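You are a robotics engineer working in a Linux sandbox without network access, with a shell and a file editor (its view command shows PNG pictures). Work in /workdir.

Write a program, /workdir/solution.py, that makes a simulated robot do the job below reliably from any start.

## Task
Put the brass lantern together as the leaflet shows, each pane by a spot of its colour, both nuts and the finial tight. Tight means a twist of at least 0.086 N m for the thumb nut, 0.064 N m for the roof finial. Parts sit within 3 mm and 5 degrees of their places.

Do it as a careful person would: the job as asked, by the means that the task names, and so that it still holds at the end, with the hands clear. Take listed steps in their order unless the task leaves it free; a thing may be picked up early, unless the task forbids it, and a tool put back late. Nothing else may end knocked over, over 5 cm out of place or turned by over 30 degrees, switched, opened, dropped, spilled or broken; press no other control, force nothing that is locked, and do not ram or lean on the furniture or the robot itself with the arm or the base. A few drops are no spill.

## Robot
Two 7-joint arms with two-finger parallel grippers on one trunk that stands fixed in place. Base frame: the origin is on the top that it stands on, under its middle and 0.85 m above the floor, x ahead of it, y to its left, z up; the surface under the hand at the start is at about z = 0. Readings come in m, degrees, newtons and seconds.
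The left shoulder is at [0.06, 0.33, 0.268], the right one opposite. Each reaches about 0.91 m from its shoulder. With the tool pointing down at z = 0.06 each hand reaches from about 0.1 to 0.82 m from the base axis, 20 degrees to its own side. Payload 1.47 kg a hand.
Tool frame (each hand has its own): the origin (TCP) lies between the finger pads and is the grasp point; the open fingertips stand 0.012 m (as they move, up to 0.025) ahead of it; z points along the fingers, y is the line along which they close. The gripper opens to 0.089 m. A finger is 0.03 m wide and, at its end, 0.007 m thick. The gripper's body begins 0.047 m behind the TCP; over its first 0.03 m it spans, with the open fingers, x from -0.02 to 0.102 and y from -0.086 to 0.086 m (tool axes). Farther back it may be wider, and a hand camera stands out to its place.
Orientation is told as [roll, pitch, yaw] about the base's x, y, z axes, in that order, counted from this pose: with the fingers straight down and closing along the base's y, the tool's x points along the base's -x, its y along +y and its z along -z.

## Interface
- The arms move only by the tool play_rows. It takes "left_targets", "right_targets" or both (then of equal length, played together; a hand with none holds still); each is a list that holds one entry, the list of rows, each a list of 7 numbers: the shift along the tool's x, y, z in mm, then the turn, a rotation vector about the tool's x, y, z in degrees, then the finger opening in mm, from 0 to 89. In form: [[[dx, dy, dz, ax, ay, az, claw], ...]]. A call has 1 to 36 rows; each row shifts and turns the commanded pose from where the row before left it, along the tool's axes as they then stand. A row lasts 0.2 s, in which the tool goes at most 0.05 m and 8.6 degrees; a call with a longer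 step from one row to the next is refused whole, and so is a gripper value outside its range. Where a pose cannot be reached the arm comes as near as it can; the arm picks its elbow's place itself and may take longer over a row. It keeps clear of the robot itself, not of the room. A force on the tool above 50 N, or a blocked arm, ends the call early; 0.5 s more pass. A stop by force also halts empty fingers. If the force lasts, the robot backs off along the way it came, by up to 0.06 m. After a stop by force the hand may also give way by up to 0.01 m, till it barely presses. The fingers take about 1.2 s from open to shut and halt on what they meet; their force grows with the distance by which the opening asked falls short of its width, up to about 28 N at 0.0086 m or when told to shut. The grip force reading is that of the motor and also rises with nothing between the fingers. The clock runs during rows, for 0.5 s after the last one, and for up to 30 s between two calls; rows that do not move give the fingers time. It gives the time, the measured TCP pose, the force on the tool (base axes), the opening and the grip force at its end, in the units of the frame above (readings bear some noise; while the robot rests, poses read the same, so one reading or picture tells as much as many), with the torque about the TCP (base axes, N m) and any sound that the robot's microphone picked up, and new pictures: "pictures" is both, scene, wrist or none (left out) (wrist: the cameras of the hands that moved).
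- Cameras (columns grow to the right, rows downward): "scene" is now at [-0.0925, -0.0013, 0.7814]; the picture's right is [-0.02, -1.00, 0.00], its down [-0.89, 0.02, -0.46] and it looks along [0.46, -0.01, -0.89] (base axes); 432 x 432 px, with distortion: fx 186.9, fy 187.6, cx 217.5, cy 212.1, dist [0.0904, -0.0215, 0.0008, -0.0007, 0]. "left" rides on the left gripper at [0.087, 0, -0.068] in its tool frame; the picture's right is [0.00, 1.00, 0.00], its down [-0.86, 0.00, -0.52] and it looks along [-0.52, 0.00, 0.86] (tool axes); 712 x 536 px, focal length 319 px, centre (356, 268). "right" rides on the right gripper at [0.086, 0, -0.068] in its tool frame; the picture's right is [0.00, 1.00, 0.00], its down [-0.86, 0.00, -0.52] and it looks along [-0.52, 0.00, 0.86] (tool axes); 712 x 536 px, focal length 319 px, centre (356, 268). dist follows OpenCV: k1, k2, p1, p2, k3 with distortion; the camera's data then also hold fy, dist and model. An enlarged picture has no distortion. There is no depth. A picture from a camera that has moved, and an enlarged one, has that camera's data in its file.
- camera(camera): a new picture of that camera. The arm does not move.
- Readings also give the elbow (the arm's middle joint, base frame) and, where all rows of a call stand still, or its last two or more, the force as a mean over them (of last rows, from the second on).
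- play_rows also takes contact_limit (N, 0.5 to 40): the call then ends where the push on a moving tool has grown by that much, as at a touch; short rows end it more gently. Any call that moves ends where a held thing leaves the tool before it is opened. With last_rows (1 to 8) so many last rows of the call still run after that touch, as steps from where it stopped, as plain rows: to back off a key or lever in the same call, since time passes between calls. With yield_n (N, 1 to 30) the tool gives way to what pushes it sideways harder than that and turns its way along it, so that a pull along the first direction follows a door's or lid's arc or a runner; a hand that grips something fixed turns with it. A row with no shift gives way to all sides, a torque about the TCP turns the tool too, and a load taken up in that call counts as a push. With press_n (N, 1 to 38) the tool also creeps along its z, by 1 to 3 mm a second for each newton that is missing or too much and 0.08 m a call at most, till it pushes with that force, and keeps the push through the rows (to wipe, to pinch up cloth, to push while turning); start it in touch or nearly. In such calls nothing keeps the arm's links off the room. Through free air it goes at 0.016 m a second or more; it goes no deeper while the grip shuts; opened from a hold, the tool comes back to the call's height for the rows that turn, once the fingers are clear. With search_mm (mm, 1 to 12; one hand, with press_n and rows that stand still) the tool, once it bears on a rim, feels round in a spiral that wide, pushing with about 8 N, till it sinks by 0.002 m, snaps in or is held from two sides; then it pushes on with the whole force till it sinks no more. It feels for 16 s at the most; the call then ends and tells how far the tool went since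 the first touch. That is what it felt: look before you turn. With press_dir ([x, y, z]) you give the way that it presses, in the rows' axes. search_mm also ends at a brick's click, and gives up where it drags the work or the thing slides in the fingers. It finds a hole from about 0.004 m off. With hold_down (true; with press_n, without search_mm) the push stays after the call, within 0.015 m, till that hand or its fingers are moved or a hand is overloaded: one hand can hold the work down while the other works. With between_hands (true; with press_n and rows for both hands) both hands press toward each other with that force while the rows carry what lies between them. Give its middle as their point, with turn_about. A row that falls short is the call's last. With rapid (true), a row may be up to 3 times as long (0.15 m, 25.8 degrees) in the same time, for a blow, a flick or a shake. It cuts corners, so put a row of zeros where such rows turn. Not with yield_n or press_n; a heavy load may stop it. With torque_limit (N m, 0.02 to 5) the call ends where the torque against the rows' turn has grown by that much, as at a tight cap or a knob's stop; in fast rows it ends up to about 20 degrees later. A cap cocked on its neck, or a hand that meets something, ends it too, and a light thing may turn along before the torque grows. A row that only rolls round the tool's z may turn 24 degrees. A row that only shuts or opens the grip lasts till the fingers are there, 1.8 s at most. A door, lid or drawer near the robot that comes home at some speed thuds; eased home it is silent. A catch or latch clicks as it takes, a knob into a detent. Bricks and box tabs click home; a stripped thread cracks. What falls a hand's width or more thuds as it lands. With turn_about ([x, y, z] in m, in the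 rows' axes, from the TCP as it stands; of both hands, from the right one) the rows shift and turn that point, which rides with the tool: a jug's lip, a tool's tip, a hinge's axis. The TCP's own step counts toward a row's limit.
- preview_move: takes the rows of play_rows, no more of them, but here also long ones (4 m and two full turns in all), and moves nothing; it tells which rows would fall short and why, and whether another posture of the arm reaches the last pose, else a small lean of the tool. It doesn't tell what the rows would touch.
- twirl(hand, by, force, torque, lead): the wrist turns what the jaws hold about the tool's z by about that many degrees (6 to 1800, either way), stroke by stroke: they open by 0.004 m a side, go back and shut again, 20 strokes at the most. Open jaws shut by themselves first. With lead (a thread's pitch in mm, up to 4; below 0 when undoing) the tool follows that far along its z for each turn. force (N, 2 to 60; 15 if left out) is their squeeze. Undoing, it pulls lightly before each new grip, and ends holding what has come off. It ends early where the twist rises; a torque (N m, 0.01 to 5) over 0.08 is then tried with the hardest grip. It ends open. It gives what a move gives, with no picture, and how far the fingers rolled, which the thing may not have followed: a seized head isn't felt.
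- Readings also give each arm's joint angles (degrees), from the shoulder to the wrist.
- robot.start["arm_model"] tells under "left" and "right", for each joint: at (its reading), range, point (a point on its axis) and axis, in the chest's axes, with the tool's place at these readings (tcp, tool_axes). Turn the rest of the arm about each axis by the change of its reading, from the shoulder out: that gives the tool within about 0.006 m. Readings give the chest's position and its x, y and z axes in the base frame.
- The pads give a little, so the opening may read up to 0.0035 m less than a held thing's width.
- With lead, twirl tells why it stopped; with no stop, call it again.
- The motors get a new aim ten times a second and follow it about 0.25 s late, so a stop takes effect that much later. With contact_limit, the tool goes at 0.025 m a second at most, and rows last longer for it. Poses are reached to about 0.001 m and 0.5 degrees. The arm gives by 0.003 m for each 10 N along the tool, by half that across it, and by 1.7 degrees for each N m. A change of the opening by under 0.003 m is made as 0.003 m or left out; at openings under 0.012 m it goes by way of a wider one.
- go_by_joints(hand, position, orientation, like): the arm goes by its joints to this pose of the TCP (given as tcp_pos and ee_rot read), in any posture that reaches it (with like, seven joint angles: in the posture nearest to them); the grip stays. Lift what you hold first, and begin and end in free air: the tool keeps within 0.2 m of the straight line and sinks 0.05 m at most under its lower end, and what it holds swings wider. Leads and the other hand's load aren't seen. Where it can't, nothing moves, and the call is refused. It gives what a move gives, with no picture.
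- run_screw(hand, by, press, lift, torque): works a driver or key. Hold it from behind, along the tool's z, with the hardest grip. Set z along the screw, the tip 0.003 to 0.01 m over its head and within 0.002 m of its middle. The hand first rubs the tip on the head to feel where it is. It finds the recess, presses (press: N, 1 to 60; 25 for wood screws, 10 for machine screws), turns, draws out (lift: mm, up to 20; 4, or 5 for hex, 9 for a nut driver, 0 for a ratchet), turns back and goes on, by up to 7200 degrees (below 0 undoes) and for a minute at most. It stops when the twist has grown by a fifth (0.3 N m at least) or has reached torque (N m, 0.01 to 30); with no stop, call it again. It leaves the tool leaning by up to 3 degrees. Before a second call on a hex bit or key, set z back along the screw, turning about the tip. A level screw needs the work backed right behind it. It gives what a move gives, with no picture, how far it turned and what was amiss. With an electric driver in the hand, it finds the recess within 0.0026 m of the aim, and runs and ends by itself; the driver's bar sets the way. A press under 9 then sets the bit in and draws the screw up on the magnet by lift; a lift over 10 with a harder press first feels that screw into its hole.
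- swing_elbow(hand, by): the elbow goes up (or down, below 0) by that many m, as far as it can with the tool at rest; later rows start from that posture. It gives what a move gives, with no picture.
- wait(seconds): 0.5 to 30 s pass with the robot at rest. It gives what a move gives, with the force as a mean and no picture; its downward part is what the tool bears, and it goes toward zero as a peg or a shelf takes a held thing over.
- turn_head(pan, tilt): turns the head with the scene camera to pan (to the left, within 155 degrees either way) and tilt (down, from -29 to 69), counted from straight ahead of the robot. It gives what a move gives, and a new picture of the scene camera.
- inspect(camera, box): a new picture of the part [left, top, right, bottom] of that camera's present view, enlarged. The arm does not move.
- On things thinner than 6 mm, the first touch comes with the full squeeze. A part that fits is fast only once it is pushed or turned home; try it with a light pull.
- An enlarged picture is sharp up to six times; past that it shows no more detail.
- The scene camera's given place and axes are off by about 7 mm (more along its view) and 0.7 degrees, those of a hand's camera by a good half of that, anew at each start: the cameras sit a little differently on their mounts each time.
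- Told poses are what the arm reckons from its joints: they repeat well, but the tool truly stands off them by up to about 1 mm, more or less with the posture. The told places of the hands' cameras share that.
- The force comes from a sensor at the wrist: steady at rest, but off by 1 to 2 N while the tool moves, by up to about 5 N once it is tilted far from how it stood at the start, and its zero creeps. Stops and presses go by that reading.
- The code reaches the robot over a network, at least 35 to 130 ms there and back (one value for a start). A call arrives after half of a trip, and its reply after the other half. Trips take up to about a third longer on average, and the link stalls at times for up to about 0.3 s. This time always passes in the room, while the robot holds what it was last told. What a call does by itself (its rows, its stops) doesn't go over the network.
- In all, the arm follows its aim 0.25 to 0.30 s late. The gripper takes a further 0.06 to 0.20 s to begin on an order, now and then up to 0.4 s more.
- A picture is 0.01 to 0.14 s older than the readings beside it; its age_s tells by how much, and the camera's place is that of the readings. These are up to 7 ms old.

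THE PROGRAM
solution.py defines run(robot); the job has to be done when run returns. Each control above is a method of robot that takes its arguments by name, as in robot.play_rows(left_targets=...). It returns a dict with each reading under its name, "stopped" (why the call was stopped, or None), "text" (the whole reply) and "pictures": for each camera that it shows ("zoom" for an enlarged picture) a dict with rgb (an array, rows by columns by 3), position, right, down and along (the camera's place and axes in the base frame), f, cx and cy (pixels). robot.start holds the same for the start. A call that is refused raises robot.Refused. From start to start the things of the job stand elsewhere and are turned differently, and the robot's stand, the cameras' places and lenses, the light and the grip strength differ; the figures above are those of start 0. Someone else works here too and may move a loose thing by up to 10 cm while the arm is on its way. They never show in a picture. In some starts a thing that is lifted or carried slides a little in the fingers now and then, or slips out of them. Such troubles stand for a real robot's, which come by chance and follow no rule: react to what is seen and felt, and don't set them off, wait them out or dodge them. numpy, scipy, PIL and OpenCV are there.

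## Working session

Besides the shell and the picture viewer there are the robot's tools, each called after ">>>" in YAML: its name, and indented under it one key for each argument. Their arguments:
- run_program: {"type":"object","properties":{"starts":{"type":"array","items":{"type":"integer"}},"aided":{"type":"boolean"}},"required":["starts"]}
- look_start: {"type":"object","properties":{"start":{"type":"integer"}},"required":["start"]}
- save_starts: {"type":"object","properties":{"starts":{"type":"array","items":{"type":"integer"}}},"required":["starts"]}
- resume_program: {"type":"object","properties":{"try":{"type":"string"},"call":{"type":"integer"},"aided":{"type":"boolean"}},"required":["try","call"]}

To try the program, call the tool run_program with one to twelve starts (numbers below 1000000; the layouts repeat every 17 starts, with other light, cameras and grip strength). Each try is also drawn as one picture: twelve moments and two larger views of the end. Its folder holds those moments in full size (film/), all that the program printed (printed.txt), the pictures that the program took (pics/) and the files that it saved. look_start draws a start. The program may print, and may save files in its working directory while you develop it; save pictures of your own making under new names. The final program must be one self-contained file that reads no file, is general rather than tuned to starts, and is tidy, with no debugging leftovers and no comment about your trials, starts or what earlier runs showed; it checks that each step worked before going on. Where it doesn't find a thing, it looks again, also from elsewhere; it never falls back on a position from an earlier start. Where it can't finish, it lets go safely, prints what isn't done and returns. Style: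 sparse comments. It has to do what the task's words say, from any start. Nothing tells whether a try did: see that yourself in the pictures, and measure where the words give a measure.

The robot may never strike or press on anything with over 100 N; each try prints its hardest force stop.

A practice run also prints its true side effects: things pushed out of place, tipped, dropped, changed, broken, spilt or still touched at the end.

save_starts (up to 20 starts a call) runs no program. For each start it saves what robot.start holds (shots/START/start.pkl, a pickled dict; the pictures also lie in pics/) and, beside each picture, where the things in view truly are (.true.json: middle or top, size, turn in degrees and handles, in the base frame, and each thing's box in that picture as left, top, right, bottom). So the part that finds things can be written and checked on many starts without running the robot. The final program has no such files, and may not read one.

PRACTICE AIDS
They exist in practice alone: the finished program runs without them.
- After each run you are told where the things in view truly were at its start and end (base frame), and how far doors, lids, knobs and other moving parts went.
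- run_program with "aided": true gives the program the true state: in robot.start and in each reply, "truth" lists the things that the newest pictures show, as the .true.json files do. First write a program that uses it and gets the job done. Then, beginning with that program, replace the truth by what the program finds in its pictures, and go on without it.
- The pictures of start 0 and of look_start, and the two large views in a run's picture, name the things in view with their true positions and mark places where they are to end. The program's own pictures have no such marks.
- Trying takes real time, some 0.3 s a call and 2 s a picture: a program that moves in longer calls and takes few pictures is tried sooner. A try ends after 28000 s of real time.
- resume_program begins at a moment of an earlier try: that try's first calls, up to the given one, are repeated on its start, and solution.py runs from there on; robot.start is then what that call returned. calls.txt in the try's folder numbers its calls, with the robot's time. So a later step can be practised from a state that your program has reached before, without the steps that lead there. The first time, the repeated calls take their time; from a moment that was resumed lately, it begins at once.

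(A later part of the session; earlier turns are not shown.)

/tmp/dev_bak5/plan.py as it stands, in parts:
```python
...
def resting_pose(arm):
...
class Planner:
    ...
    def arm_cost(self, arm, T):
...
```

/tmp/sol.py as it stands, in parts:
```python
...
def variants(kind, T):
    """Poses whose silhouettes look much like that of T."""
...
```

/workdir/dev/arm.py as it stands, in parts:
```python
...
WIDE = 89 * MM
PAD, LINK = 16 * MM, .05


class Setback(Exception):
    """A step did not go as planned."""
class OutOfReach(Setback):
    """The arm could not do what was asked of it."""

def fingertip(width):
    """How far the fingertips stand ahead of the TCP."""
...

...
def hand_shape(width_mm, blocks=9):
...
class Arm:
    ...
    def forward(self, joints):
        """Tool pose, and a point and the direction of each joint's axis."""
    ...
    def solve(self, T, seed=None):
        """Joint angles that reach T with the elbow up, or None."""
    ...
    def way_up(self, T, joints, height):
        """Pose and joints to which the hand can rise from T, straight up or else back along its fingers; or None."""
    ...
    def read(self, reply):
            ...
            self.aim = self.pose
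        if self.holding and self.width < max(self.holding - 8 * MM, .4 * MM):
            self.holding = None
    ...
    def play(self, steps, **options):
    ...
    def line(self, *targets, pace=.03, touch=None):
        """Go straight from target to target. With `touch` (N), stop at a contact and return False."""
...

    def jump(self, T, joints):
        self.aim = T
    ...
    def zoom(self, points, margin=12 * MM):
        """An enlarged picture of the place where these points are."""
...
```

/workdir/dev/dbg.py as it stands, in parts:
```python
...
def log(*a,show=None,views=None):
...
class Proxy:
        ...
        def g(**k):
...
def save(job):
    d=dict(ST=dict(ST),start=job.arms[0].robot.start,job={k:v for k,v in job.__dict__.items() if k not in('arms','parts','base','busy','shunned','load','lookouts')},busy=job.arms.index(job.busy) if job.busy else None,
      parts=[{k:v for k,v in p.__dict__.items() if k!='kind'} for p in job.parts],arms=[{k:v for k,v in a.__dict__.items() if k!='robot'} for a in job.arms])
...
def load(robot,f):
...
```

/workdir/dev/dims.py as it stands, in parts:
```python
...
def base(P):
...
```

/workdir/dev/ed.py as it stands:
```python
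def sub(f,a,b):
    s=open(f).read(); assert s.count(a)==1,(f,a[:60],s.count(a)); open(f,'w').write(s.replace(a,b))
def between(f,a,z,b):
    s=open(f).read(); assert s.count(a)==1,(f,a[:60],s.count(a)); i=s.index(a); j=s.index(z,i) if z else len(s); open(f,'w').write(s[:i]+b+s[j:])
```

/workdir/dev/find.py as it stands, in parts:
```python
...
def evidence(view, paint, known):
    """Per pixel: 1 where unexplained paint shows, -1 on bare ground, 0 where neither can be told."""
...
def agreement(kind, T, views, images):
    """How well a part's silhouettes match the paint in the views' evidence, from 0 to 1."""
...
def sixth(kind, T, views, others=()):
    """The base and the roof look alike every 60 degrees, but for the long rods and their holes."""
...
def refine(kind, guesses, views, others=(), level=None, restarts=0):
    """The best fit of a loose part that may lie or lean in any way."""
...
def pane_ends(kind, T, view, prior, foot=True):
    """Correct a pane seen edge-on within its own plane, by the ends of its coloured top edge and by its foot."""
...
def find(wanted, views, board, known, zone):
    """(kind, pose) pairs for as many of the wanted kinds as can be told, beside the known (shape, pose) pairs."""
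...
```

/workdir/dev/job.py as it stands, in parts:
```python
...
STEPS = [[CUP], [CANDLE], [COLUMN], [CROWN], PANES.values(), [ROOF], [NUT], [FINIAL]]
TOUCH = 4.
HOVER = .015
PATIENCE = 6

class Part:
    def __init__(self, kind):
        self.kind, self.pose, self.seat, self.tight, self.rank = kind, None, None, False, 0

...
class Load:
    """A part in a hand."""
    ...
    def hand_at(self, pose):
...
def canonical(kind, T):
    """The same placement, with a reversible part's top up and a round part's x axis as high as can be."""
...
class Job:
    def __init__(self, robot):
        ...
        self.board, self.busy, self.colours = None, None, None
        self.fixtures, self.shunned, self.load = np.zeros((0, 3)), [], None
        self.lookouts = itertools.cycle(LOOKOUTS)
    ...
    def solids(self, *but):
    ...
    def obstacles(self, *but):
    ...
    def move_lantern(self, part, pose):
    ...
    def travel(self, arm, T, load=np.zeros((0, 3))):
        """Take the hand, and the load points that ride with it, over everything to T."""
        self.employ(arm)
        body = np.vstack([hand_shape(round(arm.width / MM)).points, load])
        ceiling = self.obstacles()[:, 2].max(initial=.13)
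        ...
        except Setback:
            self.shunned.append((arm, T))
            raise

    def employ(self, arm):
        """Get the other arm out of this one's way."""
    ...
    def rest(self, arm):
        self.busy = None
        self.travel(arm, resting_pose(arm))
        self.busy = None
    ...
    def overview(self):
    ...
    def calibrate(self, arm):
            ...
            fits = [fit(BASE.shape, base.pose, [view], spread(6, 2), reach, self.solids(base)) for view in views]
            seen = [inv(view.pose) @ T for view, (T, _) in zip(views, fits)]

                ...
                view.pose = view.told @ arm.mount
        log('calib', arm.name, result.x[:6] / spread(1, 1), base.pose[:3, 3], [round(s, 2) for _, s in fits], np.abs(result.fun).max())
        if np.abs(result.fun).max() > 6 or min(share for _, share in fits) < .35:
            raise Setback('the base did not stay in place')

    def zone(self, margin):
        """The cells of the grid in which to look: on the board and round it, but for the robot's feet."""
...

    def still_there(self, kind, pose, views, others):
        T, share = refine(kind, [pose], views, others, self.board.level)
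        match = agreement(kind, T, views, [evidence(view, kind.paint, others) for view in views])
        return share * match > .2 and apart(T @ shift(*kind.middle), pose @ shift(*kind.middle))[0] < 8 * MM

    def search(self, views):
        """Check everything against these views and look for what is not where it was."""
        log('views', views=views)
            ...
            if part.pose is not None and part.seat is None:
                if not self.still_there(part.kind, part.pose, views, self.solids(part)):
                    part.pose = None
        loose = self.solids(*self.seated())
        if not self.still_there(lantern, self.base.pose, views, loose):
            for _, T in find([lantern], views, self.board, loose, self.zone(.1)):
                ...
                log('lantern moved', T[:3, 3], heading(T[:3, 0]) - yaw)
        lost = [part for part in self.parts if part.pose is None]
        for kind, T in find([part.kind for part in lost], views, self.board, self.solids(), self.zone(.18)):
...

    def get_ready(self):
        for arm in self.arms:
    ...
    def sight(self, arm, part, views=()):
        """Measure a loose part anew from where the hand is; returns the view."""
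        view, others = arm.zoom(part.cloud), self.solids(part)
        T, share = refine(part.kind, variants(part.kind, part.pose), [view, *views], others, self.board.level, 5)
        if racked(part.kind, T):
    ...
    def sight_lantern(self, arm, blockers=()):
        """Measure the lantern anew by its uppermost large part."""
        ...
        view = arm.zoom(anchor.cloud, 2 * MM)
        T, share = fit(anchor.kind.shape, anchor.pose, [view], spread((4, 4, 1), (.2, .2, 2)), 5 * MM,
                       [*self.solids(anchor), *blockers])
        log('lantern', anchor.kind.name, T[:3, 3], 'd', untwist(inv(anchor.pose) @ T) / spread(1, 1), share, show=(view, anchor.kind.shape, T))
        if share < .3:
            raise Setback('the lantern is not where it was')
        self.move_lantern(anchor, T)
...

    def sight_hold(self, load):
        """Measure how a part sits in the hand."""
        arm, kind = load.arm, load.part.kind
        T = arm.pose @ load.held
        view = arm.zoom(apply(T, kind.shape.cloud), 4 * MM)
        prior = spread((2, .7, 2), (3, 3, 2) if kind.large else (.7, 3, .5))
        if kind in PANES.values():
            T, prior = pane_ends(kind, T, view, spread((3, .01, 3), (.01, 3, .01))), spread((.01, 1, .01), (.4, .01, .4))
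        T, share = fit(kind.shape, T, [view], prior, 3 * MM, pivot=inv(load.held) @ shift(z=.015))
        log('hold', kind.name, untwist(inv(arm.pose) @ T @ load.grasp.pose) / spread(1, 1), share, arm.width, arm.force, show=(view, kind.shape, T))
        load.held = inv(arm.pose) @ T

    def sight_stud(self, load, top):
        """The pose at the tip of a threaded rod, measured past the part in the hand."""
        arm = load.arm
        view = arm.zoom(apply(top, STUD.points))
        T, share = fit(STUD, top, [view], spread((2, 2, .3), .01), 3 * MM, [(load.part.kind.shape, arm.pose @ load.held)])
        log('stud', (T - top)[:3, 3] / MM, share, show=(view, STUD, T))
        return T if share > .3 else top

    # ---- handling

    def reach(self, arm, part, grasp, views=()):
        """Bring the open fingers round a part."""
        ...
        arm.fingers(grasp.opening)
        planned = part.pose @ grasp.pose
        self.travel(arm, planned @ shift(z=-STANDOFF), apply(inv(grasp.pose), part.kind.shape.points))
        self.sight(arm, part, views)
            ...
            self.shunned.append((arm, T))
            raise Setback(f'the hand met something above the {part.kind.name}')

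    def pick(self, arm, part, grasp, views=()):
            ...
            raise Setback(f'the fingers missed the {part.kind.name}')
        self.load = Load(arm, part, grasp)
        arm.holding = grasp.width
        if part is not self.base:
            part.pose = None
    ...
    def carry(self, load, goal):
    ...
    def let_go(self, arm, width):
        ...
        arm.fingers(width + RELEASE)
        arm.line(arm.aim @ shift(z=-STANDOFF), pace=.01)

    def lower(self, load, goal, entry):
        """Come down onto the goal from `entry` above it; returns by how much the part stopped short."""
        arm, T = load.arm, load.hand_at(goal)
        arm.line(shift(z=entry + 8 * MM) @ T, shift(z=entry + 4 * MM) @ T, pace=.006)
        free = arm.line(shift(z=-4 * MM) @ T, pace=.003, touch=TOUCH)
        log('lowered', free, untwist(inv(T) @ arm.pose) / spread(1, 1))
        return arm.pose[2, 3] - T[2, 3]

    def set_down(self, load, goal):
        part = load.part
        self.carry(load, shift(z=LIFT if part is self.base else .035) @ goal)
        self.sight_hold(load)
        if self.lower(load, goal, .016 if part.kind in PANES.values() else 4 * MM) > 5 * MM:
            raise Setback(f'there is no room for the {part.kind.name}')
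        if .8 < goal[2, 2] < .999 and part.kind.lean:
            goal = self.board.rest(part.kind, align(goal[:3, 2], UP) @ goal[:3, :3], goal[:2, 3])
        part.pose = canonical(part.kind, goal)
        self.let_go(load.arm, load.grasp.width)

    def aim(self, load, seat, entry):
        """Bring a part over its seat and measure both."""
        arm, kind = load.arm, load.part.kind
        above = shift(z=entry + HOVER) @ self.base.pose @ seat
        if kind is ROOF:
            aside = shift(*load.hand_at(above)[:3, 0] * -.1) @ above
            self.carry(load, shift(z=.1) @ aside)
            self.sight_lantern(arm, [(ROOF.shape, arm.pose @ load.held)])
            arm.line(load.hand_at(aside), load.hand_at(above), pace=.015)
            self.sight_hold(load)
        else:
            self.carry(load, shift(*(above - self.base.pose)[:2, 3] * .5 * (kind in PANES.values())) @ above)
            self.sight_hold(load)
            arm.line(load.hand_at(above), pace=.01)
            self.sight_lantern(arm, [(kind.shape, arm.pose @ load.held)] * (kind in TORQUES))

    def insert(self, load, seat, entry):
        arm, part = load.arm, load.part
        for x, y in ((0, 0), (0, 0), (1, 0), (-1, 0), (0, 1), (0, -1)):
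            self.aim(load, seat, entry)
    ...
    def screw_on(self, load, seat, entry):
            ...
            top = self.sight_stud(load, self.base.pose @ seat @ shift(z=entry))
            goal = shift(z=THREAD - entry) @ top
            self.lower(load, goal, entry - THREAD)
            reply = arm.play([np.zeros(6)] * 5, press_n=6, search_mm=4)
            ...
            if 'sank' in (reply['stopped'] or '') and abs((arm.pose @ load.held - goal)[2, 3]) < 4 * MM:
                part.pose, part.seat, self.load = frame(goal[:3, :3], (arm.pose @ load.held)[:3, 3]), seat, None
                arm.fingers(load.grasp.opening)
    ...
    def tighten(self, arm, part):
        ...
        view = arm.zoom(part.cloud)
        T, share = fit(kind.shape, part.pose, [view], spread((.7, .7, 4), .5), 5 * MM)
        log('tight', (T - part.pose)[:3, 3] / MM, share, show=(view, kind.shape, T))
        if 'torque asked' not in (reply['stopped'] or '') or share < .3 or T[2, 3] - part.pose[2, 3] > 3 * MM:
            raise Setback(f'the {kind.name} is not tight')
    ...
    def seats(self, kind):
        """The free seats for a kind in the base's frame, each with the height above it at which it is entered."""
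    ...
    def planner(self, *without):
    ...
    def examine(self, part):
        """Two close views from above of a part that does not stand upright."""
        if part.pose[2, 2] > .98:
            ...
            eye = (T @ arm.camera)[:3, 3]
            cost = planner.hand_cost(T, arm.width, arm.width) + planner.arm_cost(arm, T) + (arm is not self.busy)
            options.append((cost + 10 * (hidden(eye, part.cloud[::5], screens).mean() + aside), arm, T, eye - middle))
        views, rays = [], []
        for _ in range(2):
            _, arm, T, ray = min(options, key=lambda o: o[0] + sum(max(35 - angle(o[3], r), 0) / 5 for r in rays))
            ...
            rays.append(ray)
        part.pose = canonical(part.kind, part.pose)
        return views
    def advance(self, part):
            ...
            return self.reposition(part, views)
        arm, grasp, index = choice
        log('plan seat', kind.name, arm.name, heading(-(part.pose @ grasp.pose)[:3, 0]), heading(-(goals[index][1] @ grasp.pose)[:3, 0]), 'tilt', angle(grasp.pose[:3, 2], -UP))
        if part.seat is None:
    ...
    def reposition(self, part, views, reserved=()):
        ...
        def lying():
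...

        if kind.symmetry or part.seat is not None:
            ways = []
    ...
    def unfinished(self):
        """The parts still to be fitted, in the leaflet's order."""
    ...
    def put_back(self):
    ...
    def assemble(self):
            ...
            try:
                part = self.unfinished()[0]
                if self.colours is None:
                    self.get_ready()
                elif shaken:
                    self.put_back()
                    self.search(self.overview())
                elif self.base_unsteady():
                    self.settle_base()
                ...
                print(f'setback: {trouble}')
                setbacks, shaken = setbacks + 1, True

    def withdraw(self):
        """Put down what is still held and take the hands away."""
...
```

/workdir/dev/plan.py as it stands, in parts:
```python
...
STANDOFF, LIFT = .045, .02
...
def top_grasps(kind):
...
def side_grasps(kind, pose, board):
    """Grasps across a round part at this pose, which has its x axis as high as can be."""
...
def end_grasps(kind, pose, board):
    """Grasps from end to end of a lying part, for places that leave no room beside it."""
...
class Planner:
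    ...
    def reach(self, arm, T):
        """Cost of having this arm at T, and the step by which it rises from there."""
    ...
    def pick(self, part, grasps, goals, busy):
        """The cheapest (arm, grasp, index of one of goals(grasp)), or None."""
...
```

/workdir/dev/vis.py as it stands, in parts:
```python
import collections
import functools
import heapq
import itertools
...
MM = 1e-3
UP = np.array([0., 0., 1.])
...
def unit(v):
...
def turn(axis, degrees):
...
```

```bash
cd /workdir/dev; python - <<'E'
from ed import *
sub('vis.py','import collections\n','import collections\nimport contextlib\n')
sub('arm.py','''    def jump(self''','''    def rise(self, height):
        """Go up to this height; where the arm can't go straight, make for the middle of its range meanwhile."""
        top = self.way_up(self.aim, self.joints, height)
        for _ in range(6):
            left, inward = height - self.aim[2, 3], self.shoulder + [.27, -.15 * self.side, 0] - self.aim[:3, 3]
            if left < 5 * MM:
                return
            with contextlib.suppress(OutOfReach):
                if top:
                    self.line(top[0])
                else:
                    self.line(shift(*unit(inward[:2]) * left / 2, left) @ self.aim, pace=.005, touch=TOUCH)
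            top = None
        raise OutOfReach('the hand cannot get clear')

    def jump(self''')
sub('arm.py','PAD, LINK = 16 * MM, .05\n','PAD, LINK = 16 * MM, .05\nTOUCH = 4.\n')
sub('arm.py',"        if self.holding and self.width < max(self.holding - 8 * MM, .4 * MM):","        if self.holding and (self.width < max(self.holding - 8 * MM, .4 * MM) or told(reply, 'left the tool')):")
sub('arm.py','def fingertip(','''def told(reply, words):
    return words in (reply['stopped'] or '')


def fingertip(''')
f='job.py'
sub(f,"TOUCH = 4.\nHOVER = .015\nPATIENCE = 6","HOVER, AHEAD = .02, .47\nPATIENCE = 9")
sub(f,"self.fixtures, self.shunned, self.load = np.zeros((0, 3)), [], None","self.fixtures, self.shunned, self.intent, self.load = np.zeros((0, 3)), [], None, None")
between(f,"        body = np.vstack([hand_shape(round(arm.width","    def employ(",'''        body = np.vstack([hand_shape(round(arm.width / MM)).points, (.06, 0, -.3), load])
        ceiling = self.obstacles()[:, 2].max(initial=.13) + .025
        wall = self.board.pose[0, 3] + self.board.half[0] + .09 if self.board else AHEAD

        def extent(P, way):
            along = P[:3, 2] @ way
            return P[:3, 3] @ way + (body[:, 2] * along + np.hypot(*body.T[:2]) * np.sqrt(max(1 - along ** 2, 0))).max()

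        def aloft(P):
            return shift(min(wall - extent(P, [1, 0, 0]), 0), 0, max(ceiling + extent(P, -UP), 0)) @ P

        joints = arm.solve(T)
        top = None if joints is None else arm.way_up(T, joints, aloft(T)[2, 3])
        if not top or (last := arm.solve(aloft(top[0]), top[1])) is None:
            raise OutOfReach('the place is out of reach')
        arm.rise(aloft(arm.aim)[2, 3])
        with contextlib.suppress(OutOfReach):
            arm.line(aloft(arm.aim))
        for joints in np.linspace(arm.joints, last, int(np.abs(last - arm.joints)[:6].max() / .6) + 2)[1:-1]:
            with contextlib.suppress(OutOfReach):
                arm.jump(aloft(arm.forward(joints)[0]), joints)
        arm.jump(aloft(top[0]), last)
        if not arm.line(top[0], T, pace=.005, touch=TOUCH):
            raise Setback('something is in the way')

''')
sub(f,"self.travel(arm, resting_pose(arm))","self.travel(arm, arm.rest)")
sub(f,"seen = [inv(view.pose) @ T for view, (T, _) in zip(views, fits)]","seen = [inv(view.pose) @ f.pose for view, f in zip(views, fits)]")
sub(f,"[round(s, 2) for _, s in fits]","[round(f.share, 2) for f in fits]")
sub(f,"min(share for _, share in fits) < .35:\n            raise Setback('the base did not stay in place')\n","min(f.share for f in fits) < .35:\n            raise Setback('the base did not stay in place')\n        base.pose = sixth(BASE, base.pose, views)\n")
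between(f,"    def still_there(","    def search(",'''    def still_there(self, kind, pose, views, others):
        """The pose at which these views show a thing, if that is about where it was."""
        T, share, _ = refine(kind, [pose], views, others, self.board.level, 4 * kind.large)
        match = agreement(kind, T, views, [evidence(view, kind.paint, others) for view in views])
        return T if share * match > .2 and near(T @ shift(*kind.middle), pose @ shift(*kind.middle), .01) else None

''')
sub(f,"if not self.still_there(part.kind, part.pose, views, self.solids(part)):","if self.still_there(part.kind, part.pose, views, self.solids(part)) is None:")
between(f,"        if not self.still_there(lantern","        lost = [part","""        T = self.still_there(lantern, self.base.pose, views, loose)
        for _, T in [(lantern, T)] if T is not None else find([lantern], views, self.board, loose, self.zone(.1)):
            if not near(T, self.base.pose, 3 * MM, 2):
                log('lantern moved', T[:3, 3], heading(T[:3, 0]) - yaw)
                self.move_lantern(self.base, T)
""")
sub(f,"    def get_ready(self):",'''    def look_into_lantern(self, part):
        """See whether a lost part has dropped into a seat."""
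        arm, kind, views = min(self.arms, key=lambda a: abs(a.shoulder[1] - self.base.pose[1, 3])), part.kind, []
        for yaw in (90, 210):
            R = tool_axes(yaw * arm.side)
            self.travel(arm, frame(R, np.r_[self.base.pose[:2, 3], .26] - .03 * R[:, 0]))
            views.append(self.sight_lantern(arm))
        proud, fits = THREAD * (kind in TORQUES), []
        for seat, _ in self.seats(kind):
            prior = spread((1, 1, .7 + proud / MM), 1)
            fits.append((fit(kind.shape, self.base.pose @ seat @ shift(z=proud), views, prior, 3 * MM, self.solids()), seat))
        found, seat = max(fits, key=lambda pair: pair[0].share)
        log('into', kind.name, [f.share for f, _ in fits], show=(views[0], kind.shape, found.pose))
        if found.share > .42:
            part.pose, part.seat = found.pose, seat

    def take_stock(self):
        self.put_back()
        self.search(self.overview())
        step = next(step for step in STEPS if self.unfinished()[0].kind in step)
        for part in self.parts:
            if part.pose is None and part.kind in step and part.handled:
                self.look_into_lantern(part)

    def get_ready(self):''')
sub(f,"self.kind, self.pose, self.seat, self.tight, self.rank = kind, None, None, False, 0","self.kind, self.pose, self.seat, self.rank = kind, None, None, 0\n        self.handled = self.tight = False")
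sub(f,"T, share = refine(part.kind, variants(part.kind, part.pose), [view, *views], others, self.board.level, 5)","T, share, _ = refine(part.kind, [part.pose], [view, *views], others, self.board.level, 5)")
between(f,"        T, share = fit(anchor.kind.shape, anchor.pose","        log('lantern',","""        for steps in ([np.eye(4)], [shift(x * MM, y * MM) @ spin(a) for x in (-4, 4) for y in (-4, 4) for a in (-6, 0, 6)]):
            T, share, _ = best(fit(anchor.kind.shape, anchor.pose @ step, [view], spread((4, 4, 1), (.2, .2, 2)), 5 * MM,
                                   [*self.solids(anchor), *blockers]) for step in [np.eye(4), *steps][-len(steps) - 1:])
            if share > .45:
                break
""")
between(f,"        for steps in ([np.eye(4)], [shift","        log('lantern',","""
        def measure(step):
            return fit(anchor.kind.shape, anchor.pose @ step, [view], spread((4, 4, 1), (.2, .2, 2)), 5 * MM,
                       [*self.solids(anchor), *blockers])

        T, share, _ = found = measure(np.eye(4))
        if share < .45:
            steps = [shift(x * MM, y * MM) @ spin(a) for x in (-4, 4) for y in (-4, 4) for a in (-6, 0, 6)]
            T, share, _ = best([found, *map(measure, steps)])
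""")
sub(f,"        if share < .3:\n            raise Setback('the lantern is not","        if share < .35:\n            raise Setback('the lantern is not")
between(f,"    def sight_hold(","    def sight_stud(",'''    def sight_hold(self, load):
        """Measure how a part sits in the hand, in which it may have slid; returns whether that could be told."""
        arm, kind, pads = load.arm, load.part.kind, shift(z=.015)
        T, prior = arm.pose @ load.held, spread((2, .7, 2), (3, 3, 2) if kind.large else (.7, 3, .5))
        view = arm.zoom(apply(T, kind.shape.cloud), 6 * MM)
        if kind in PANES.values():
            T, prior = pane_ends(kind, T, view, spread((3, .01, 3), (.01, 3, .01))), spread((.01, 1, .01), (.4, .01, .4))

        def measure(step):
            start = arm.pose @ pads @ step @ inv(arm.pose @ pads) @ T
            return fit(kind.shape, start, [view], prior, 3 * MM, pivot=inv(start) @ arm.pose @ pads)

        found = measure(np.eye(4))
        if found.share < .55 and kind not in PANES.values():
            down, axis = -arm.pose[2, :3], [0, 0, 1] if kind is BASE else [0, 1, 0]
            steps = [frame(turn(axis, a), down * by * MM) for by in (0, 5, 10, 15) for a in (0, -7, 7)]
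            found = best([found, *map(measure, steps[1:])])
        log('hold', kind.name, untwist(inv(arm.pose) @ found.pose @ load.grasp.pose) / spread(1, 1), found.share, arm.width, show=(view, kind.shape, found.pose))
        if found.share > .25:
            load.held = inv(arm.pose) @ found.pose
        return found.share > .25

''')
sub(f,"T, share = fit(STUD,","T, share, _ = fit(STUD,")
sub(f,"""        planned = part.pose @ grasp.pose
        self.travel(arm, planned @ shift(z=-STANDOFF), apply(inv(grasp.pose), part.kind.shape.points))""","""        self.intent = arm, (planned := part.pose @ grasp.pose)
        self.travel(arm, planned @ shift(z=-STANDOFF))""")
sub(f,"            self.shunned.append((arm, T))\n            raise Setback(f'the hand met","            raise Setback(f'the hand met")
sub(f,"        self.load = Load(arm, part, grasp)\n        arm.holding = grasp.width\n","        self.load, arm.holding, part.handled = Load(arm, part, grasp), grasp.width, True\n")
sub(f,"        arm.line(arm.aim @ shift(z=-STANDOFF), pace=.01)\n","        with contextlib.suppress(OutOfReach):\n            arm.line(arm.aim @ shift(z=-STANDOFF), pace=.01)\n")
between(f,"    def lower(","    def aim(",'''    def lower(self, load, goal, entry):
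        """Come down onto the goal from `entry` above it, giving way to the side; returns how far short it stopped."""
        arm, T = load.arm, load.hand_at(goal)
        arm.line(shift(z=entry + 8 * MM) @ T, shift(z=entry + 4 * MM) @ T, pace=.006)
        weight = arm.force
        for _ in range(5):
            arm.line(shift(z=-4 * MM) @ T, pace=.003, touch=TOUCH)
            short, push = arm.pose[2, 3] - T[2, 3], arm.force - weight
            log('lowered', untwist(inv(T) @ arm.pose)[:3] / MM, short / MM, push)
            if short < 2.5 * MM or np.linalg.norm(push[:2]) < max(push[2] / 5, .7) or push[2] > 2 * TOUCH:
                break
            step = shift(*unit(push[:2]) * .6 * MM)
            T = step @ T
            arm.line(step @ arm.aim)
        return short

    def set_down(self, load, goal):
        part, self.intent = load.part, (load.arm, goal @ load.grasp.pose)
        self.carry(load, shift(z=LIFT if part is self.base else .035) @ goal)
        entry = .016 if not self.sight_hold(load) or part.kind in PANES.values() else 4 * MM
        if self.lower(load, goal, entry) > max(entry, 6 * MM):
            raise Setback(f'there is no room for the {part.kind.name}')
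        if .8 < goal[2, 2] < .999 and part.kind.lean:
            goal = self.board.rest(part.kind, align(goal[:3, 2], UP) @ goal[:3, :3], goal[:2, 3])
        part.pose = canonical(part.kind, goal)
        self.let_go(load.arm, load.grasp.width)

''')
between(f,"        above = shift(z=entry + HOVER) @ self.base.pose @ seat\n","    def insert(",'''        above = shift(z=entry + HOVER) @ self.base.pose @ seat
        self.intent = arm, self.base.pose @ seat @ load.grasp.pose
        if kind is ROOF:
            aside = shift(*load.hand_at(above)[:3, 0] * -.1) @ above
            self.carry(load, shift(z=.1) @ aside)
            self.sight_lantern(arm, [(ROOF.shape, arm.pose @ load.held)])
            arm.line(load.hand_at(aside), load.hand_at(above), pace=.015)
        else:
            self.carry(load, shift(*(above - self.base.pose)[:2, 3] * .5 * (kind in PANES.values())) @ above)
        if not self.sight_hold(load):
            raise Setback(f'the {kind.name} has shifted in the fingers')
        if kind is not ROOF:
            arm.line(load.hand_at(above), pace=.01)
            self.sight_lantern(arm, [(kind.shape, arm.pose @ load.held)] * (kind in TORQUES))

''')
between(f,"            goal = shift(z=THREAD - entry) @ top\n","                part.pose, part.seat, self.load = frame","""            goal, slide = shift(z=THREAD - entry) @ top, entry - THREAD
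            short = self.lower(load, goal, slide)
            if short > slide / 3:
                reply = arm.play([np.zeros(6)] * 5, press_n=6, search_mm=4)
                short = (arm.pose @ load.held - goal)[2, 3] - told(reply, 'sank') * 2 * MM
                log('feel', short / MM, reply.get(f'the {arm.name} tool went since the first touch'))
            if -THREAD < short < slide / 3:
""")
sub(f,"T, share = fit(kind.shape, part.pose, [view], spread((.7","T, share, _ = fit(kind.shape, part.pose, [view], spread((.7")
sub(f,"if 'torque asked' not in (reply['stopped'] or '') or share","if not told(reply, 'torque asked') or share")
sub(f,"planner.arm_cost(arm, T)","planner.reach(arm, T)[0]")
between(f,"        views, rays = [], []\n","        part.pose = canonical(part.kind, part.pose)","""        views, axis = [], unit(part.pose[:3, 0 if part.pose[2, 2] < -.98 else 2] * [1, 1, 0])
        for end in (axis, -axis):
            _, arm, T, _ = min(options, key=lambda o: o[0] + 12 * max(.35 - unit(o[3]) @ end, 0))
            self.intent = arm, T
            self.travel(arm, T)
            views.append(self.sight(arm, part, views))
""")
sub(f,'"""Two close views from above of a part that does not stand upright."""','"""Close views of both ends of a part that does not stand upright."""')
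between(f,"        if kind.symmetry or part.seat is not None:","                arm, grasp, index = choice\n                log('plan move'","""        def ways():
            if kind.symmetry or part.seat is not None:
                return
            if part.pose[2, 2] > .98:
                yield top_grasps(kind), standing
            grasps = side_grasps(kind, part.pose, self.board)
            yield [g for g in grasps if g.slope is not None], standing
            if part.pose[2, 2] < .98:
                yield (grasps + end_grasps(kind, part.pose, self.board),
                       lambda grasp: [(cost, T @ spin(-grasp.roll)) for cost, T in lying()])

        for grasps, goals in ways():
            if choice := planner.pick(part, grasps, goals, self.busy):
""")
sub(f,"                    self.put_back()\n                    self.search(self.overview())\n","                    self.take_stock()\n")
sub(f,"                part = self.unfinished()[0]\n                if self.colours","                part, self.intent = self.unfinished()[0], None\n                if self.colours")
sub(f,"                setbacks, shaken = setbacks + 1, True\n","                setbacks, shaken = setbacks + 1, True\n                self.shunned += [self.intent] if self.intent else []\n")
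sub('dbg.py',"'busy','shunned','load','lookouts')","'busy','shunned','load','lookouts','intent')")
E
grep -n "deepest" plan.py | head -3; sed -i 's/job.__dict__.update(d\[.job.\])/job.__dict__.update(d["job"])/' dbg.py
(time python t_plan.py 0 1 3 4 5 6 7 8 9) > /tmp/a.txt 2>&1 & (python t_plan.py 2 10 11 12 13 14 15 16) > /tmp/b.txt 2>&1; wait; cat /tmp/a.txt /tmp/b.txt | cut -c1-420
```

```text
37:def deepest(T, pose, pads, board):
54:            T = deepest(frame(R, (0, 0, along)) @ shift(z=-reach), pose, pads, board)
74:        T = deepest(T, pose, pads, board)
Still running in the background as job /tmp/bash_jobs.1000/1f328494dd70 (pid 4980).
```

```bash
cat /tmp/bash_jobs.1000/1f328494dd70/rc 2>/dev/null; tail -40 /tmp/a.txt; echo; tail -40 /tmp/b.txt; cd /workdir/dev; wc -l *.py
```

```text
0
setback: there is no way to take the nut
setback: there is no way to take the nut
setback: there is no way to take the nut
setback: there is no way to take the nut
0 61s column:l/16 column:l/25 column:l/16 column:l/25 column:l/25 column:l/25 green pane:l/16 red pane:l/10 MOVE(nut r 10 z-0.99->323,-290 up) nut:r ['nut', 'finial']
setback: there is no way to take the red pane
setback: there is no way to take the red pane
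setback: there is no way to take the red pane
setback: there is no way to take the red pane
1 39s BASE(r 283,-91) candle:l/10 column:r/10 column:r/10 column:r/16 green pane:l/10 green pane:l/25 blue pane:l/16 MOVE(nut r 20 z-0.96->216,49 up) ['red pane', 'roof', 'nut', 'nut']
setback: there is no way to take the roof
setback: there is no way to take the roof
setback: there is no way to take the roof
setback: there is no way to take the roof
3 75s MOVE(cup r 55 z-0.99->203,179 up) MOVE(candle l None z-0.98->343,417 lie) MOVE(candle l 30 z-0.87->343,389 up) column:l/16 column:l/25 column:l/16 column:l/25 column:l/25 column:l/25 ['roof', 'nut', 'nut', 'finial']
4 111s MOVE(column r None z-0.96->222,120 up) MOVE(column l None z-0.90->341,341 up) MOVE(candle r None z-0.98->363,-229 up) MOVE(column l None z-0.90->333,-139 up) MOVE(column r None z-0.98->313,-259 up) MOVE(cup l None z-0.85->191,184 lie) MOVE(cup l 20 z-0.92->201,190 up) column:r/10 column:r/16 column:l/16 green pane:l/16 red pane:l/10 MOVE(nut r None z-0.98->210,144 lie) MOVE(nut l 15 z-0.97->221,150 up) nut:r MOVE(nut l 10 z-0.97->221,150 up) nut:r MOVE(finial r 30 z-0.83->353,-289 up) finial:r 
5 50s candle:l/10 column:l/16 column:l/25 column:l/16 column:l/25 column:l/25 column:l/25 green pane:l/16 red pane:l/10 MOVE(nut r None z-0.74->210,181 lie) MOVE(nut l 15 z-0.97->223,151 up) nut:r MOVE(nut r None z-0.91->212,175 lie) MOVE(nut r 15 z-0.97->223,201 up) nut:r MOVE(finial r 35 z-0.78->333,-279 up) finial:r 
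setback: there is no way to take the candle
setback: there is no way to take the candle
setback: there is no way to take the candle
setback: there is no way to take the candle
6 76s MOVE(column l None z-0.91->205,129 up) MOVE(column l None z-0.91->215,189 up) MOVE(column l None z-0.90->335,319 up) MOVE(column l None z-0.96->365,-91 up) ['candle', 'column', 'column', 'column', 'column', 'column', 'column', 'crown', 'red pane', 'green pane', 'blue pane', 'blue pane', 'green pane', 'red pane', 'roof', 'nut', 'nut', 'finial']
7 80s MOVE(cup r None z-1.00->198,135 up) BASE(r 289,15) candle:l/10 column:r/10 column:l/25 column:l/25 column:l/25 column:l/25 column:l/25 green pane:l/16 red pane:l/10 MOVE(nut l 15 z-0.98->218,145 up) nut:r MOVE(nut r 10 z-0.97->340,-274 up) nut:r MOVE(finial r None z-0.88->330,-317 lie) MOVE(finial r 30 z-0.87->330,-294 up) finial:r 
8 67s BASE(l 293,5) column:l/16 column:l/25 column:l/16 column:l/25 column:l/25 column:l/25 red pane:l/10 MOVE(nut r None z-0.98->212,142 lie) MOVE(nut l 15 z-0.97->223,148 up) nut:r MOVE(nut r 10 z-0.97->333,-282 up) nut:r MOVE(finial r None z-0.84->333,-260 lie) MOVE(finial r 30 z-0.87->343,-302 up) finial:r 
9 55s MOVE(nut l None z-0.95->345,352 lie) BASE(l 293,9) MOVE(cup l 20 z-0.94->214,130 up) candle:r/10 column:r/10 column:r/16 column:l/16 column:l/25 column:l/25 column:l/25 red pane:l/10 MOVE(nut l 15 z-0.97->224,180 up) nut:r MOVE(nut l 10 z-0.99->224,150 up) nut:r MOVE(finial r 35 z-0.80->332,-291 up) finial:r 

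real	10m17.582s
user	10m13.621s
sys	0m0.212s

2 92s candle:l/10 column:l/16 column:l/25 column:l/16 column:l/25 column:l/25 column:l/25 green pane:l/16 red pane:l/10 MOVE(nut r None z-0.93->212,144 lie) MOVE(nut l 15 z-0.97->223,151 up) nut:r MOVE(nut r 10 z-0.97->352,-259 up) nut:r MOVE(finial r None z-0.82->322,-267 lie) MOVE(finial r 30 z-0.87->332,-279 up) finial:r 
10 85s MOVE(nut l 15 z-0.99->344,338 up) BASE(l 293,10) candle:r/10 column:r/10 column:r/16 column:l/16 column:l/25 column:l/25 column:l/25 red pane:l/10 nut:l MOVE(nut r None z-0.87->213,142 lie) MOVE(nut l 15 z-0.97->225,148 up) nut:r MOVE(finial r 30 z-0.85->325,-292 up) finial:r 
11 66s MOVE(cup r None z-1.00->223,121 up) BASE(r 293,6) candle:l/10 column:l/16 column:l/25 column:l/16 column:l/25 column:l/25 column:l/25 green pane:l/16 red pane:l/10 MOVE(nut l None z-0.83->234,157 lie) MOVE(nut r 15 z-0.97->223,161 up) nut:r MOVE(nut r 10 z-0.99->343,-299 up) nut:r MOVE(finial r None z-0.89->204,140 lie) MOVE(finial l 30 z-0.87->223,151 up) finial:r 
setback: there is no way to take the red pane
setback: there is no way to take the red pane
setback: there is no way to take the red pane
setback: there is no way to take the red pane
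12 28s MOVE(cup l None z-1.00->202,27 up) BASE(l 291,-91) column:r/10 column:r/10 column:r/16 green pane:l/10 green pane:r/10 blue pane:r/16 MOVE(finial r 30 z-0.85->222,47 up) ['red pane', 'roof', 'nut', 'nut', 'finial']
setback: there is no way to take the red pane
setback: there is no way to take the red pane
setback: there is no way to take the red pane
setback: there is no way to take the red pane
13 29s BASE(r 292,-89) MOVE(candle l None z-0.98->178,16 lie) MOVE(candle l 30 z-0.87->203,30 up) column:r/10 column:r/10 column:r/16 green pane:r/10 blue pane:l/10 ['red pane', 'roof', 'nut', 'nut', 'finial']
setback: there is no way to take the red pane
setback: there is no way to take the red pane
setback: there is no way to take the red pane
setback: there is no way to take the red pane
14 21s column:r/10 column:r/10 column:r/16 green pane:r/16 green pane:r/10 blue pane:l/10 MOVE(nut r 15 z-0.98->225,49 up) ['red pane', 'roof', 'nut', 'nut', 'finial']
15 52s MOVE(cup l None z-0.99->344,392 up) candle:l/10 column:l/16 column:l/25 column:l/16 column:l/25 column:l/25 column:l/25 MOVE(nut r 20 z-0.95->323,-238 up) nut:r MOVE(nut r None z-1.00->323,-251 lie) MOVE(nut r 15 z-0.97->323,-248 up) nut:r MOVE(finial r 30 z-0.83->323,-238 up) finial:r 
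setback: there is no way to take the red pane
setback: there is no way to take the red pane
setback: there is no way to take the red pane
setback: there is no way to take the red pane
16 24s BASE(r 291,-71) candle:l/10 column:r/10 column:r/10 column:l/25 blue pane:l/10 green pane:r/10 ['red pane', 'roof', 'nut', 'nut', 'finial']
   207 arm.py
    18 build.py
     8 data.py
    67 dbg.py
    61 dims.py
     4 ed.py
   223 find.py
   625 job.py
    28 kin0.py
    60 lib0.py
    15 mkstates.py
    13 mont.py
    96 parts.py
   199 plan.py
    11 show.py
    11 t_c.py
    12 t_c2.py
    25 t_dbg.py
    42 t_find.py
    13 t_flip.py
    12 t_m2.py
     9 t_mask.py
    13 t_nut.py
    11 t_nut2.py
    22 t_pane.py
    14 t_pane2.py
    18 t_pane3.py
    24 t_plan.py
    25 t_prev.py
    26 t_prev2.py
    26 t_prev3.py
    19 t_why.py
   317 vis.py
  2274 total
```

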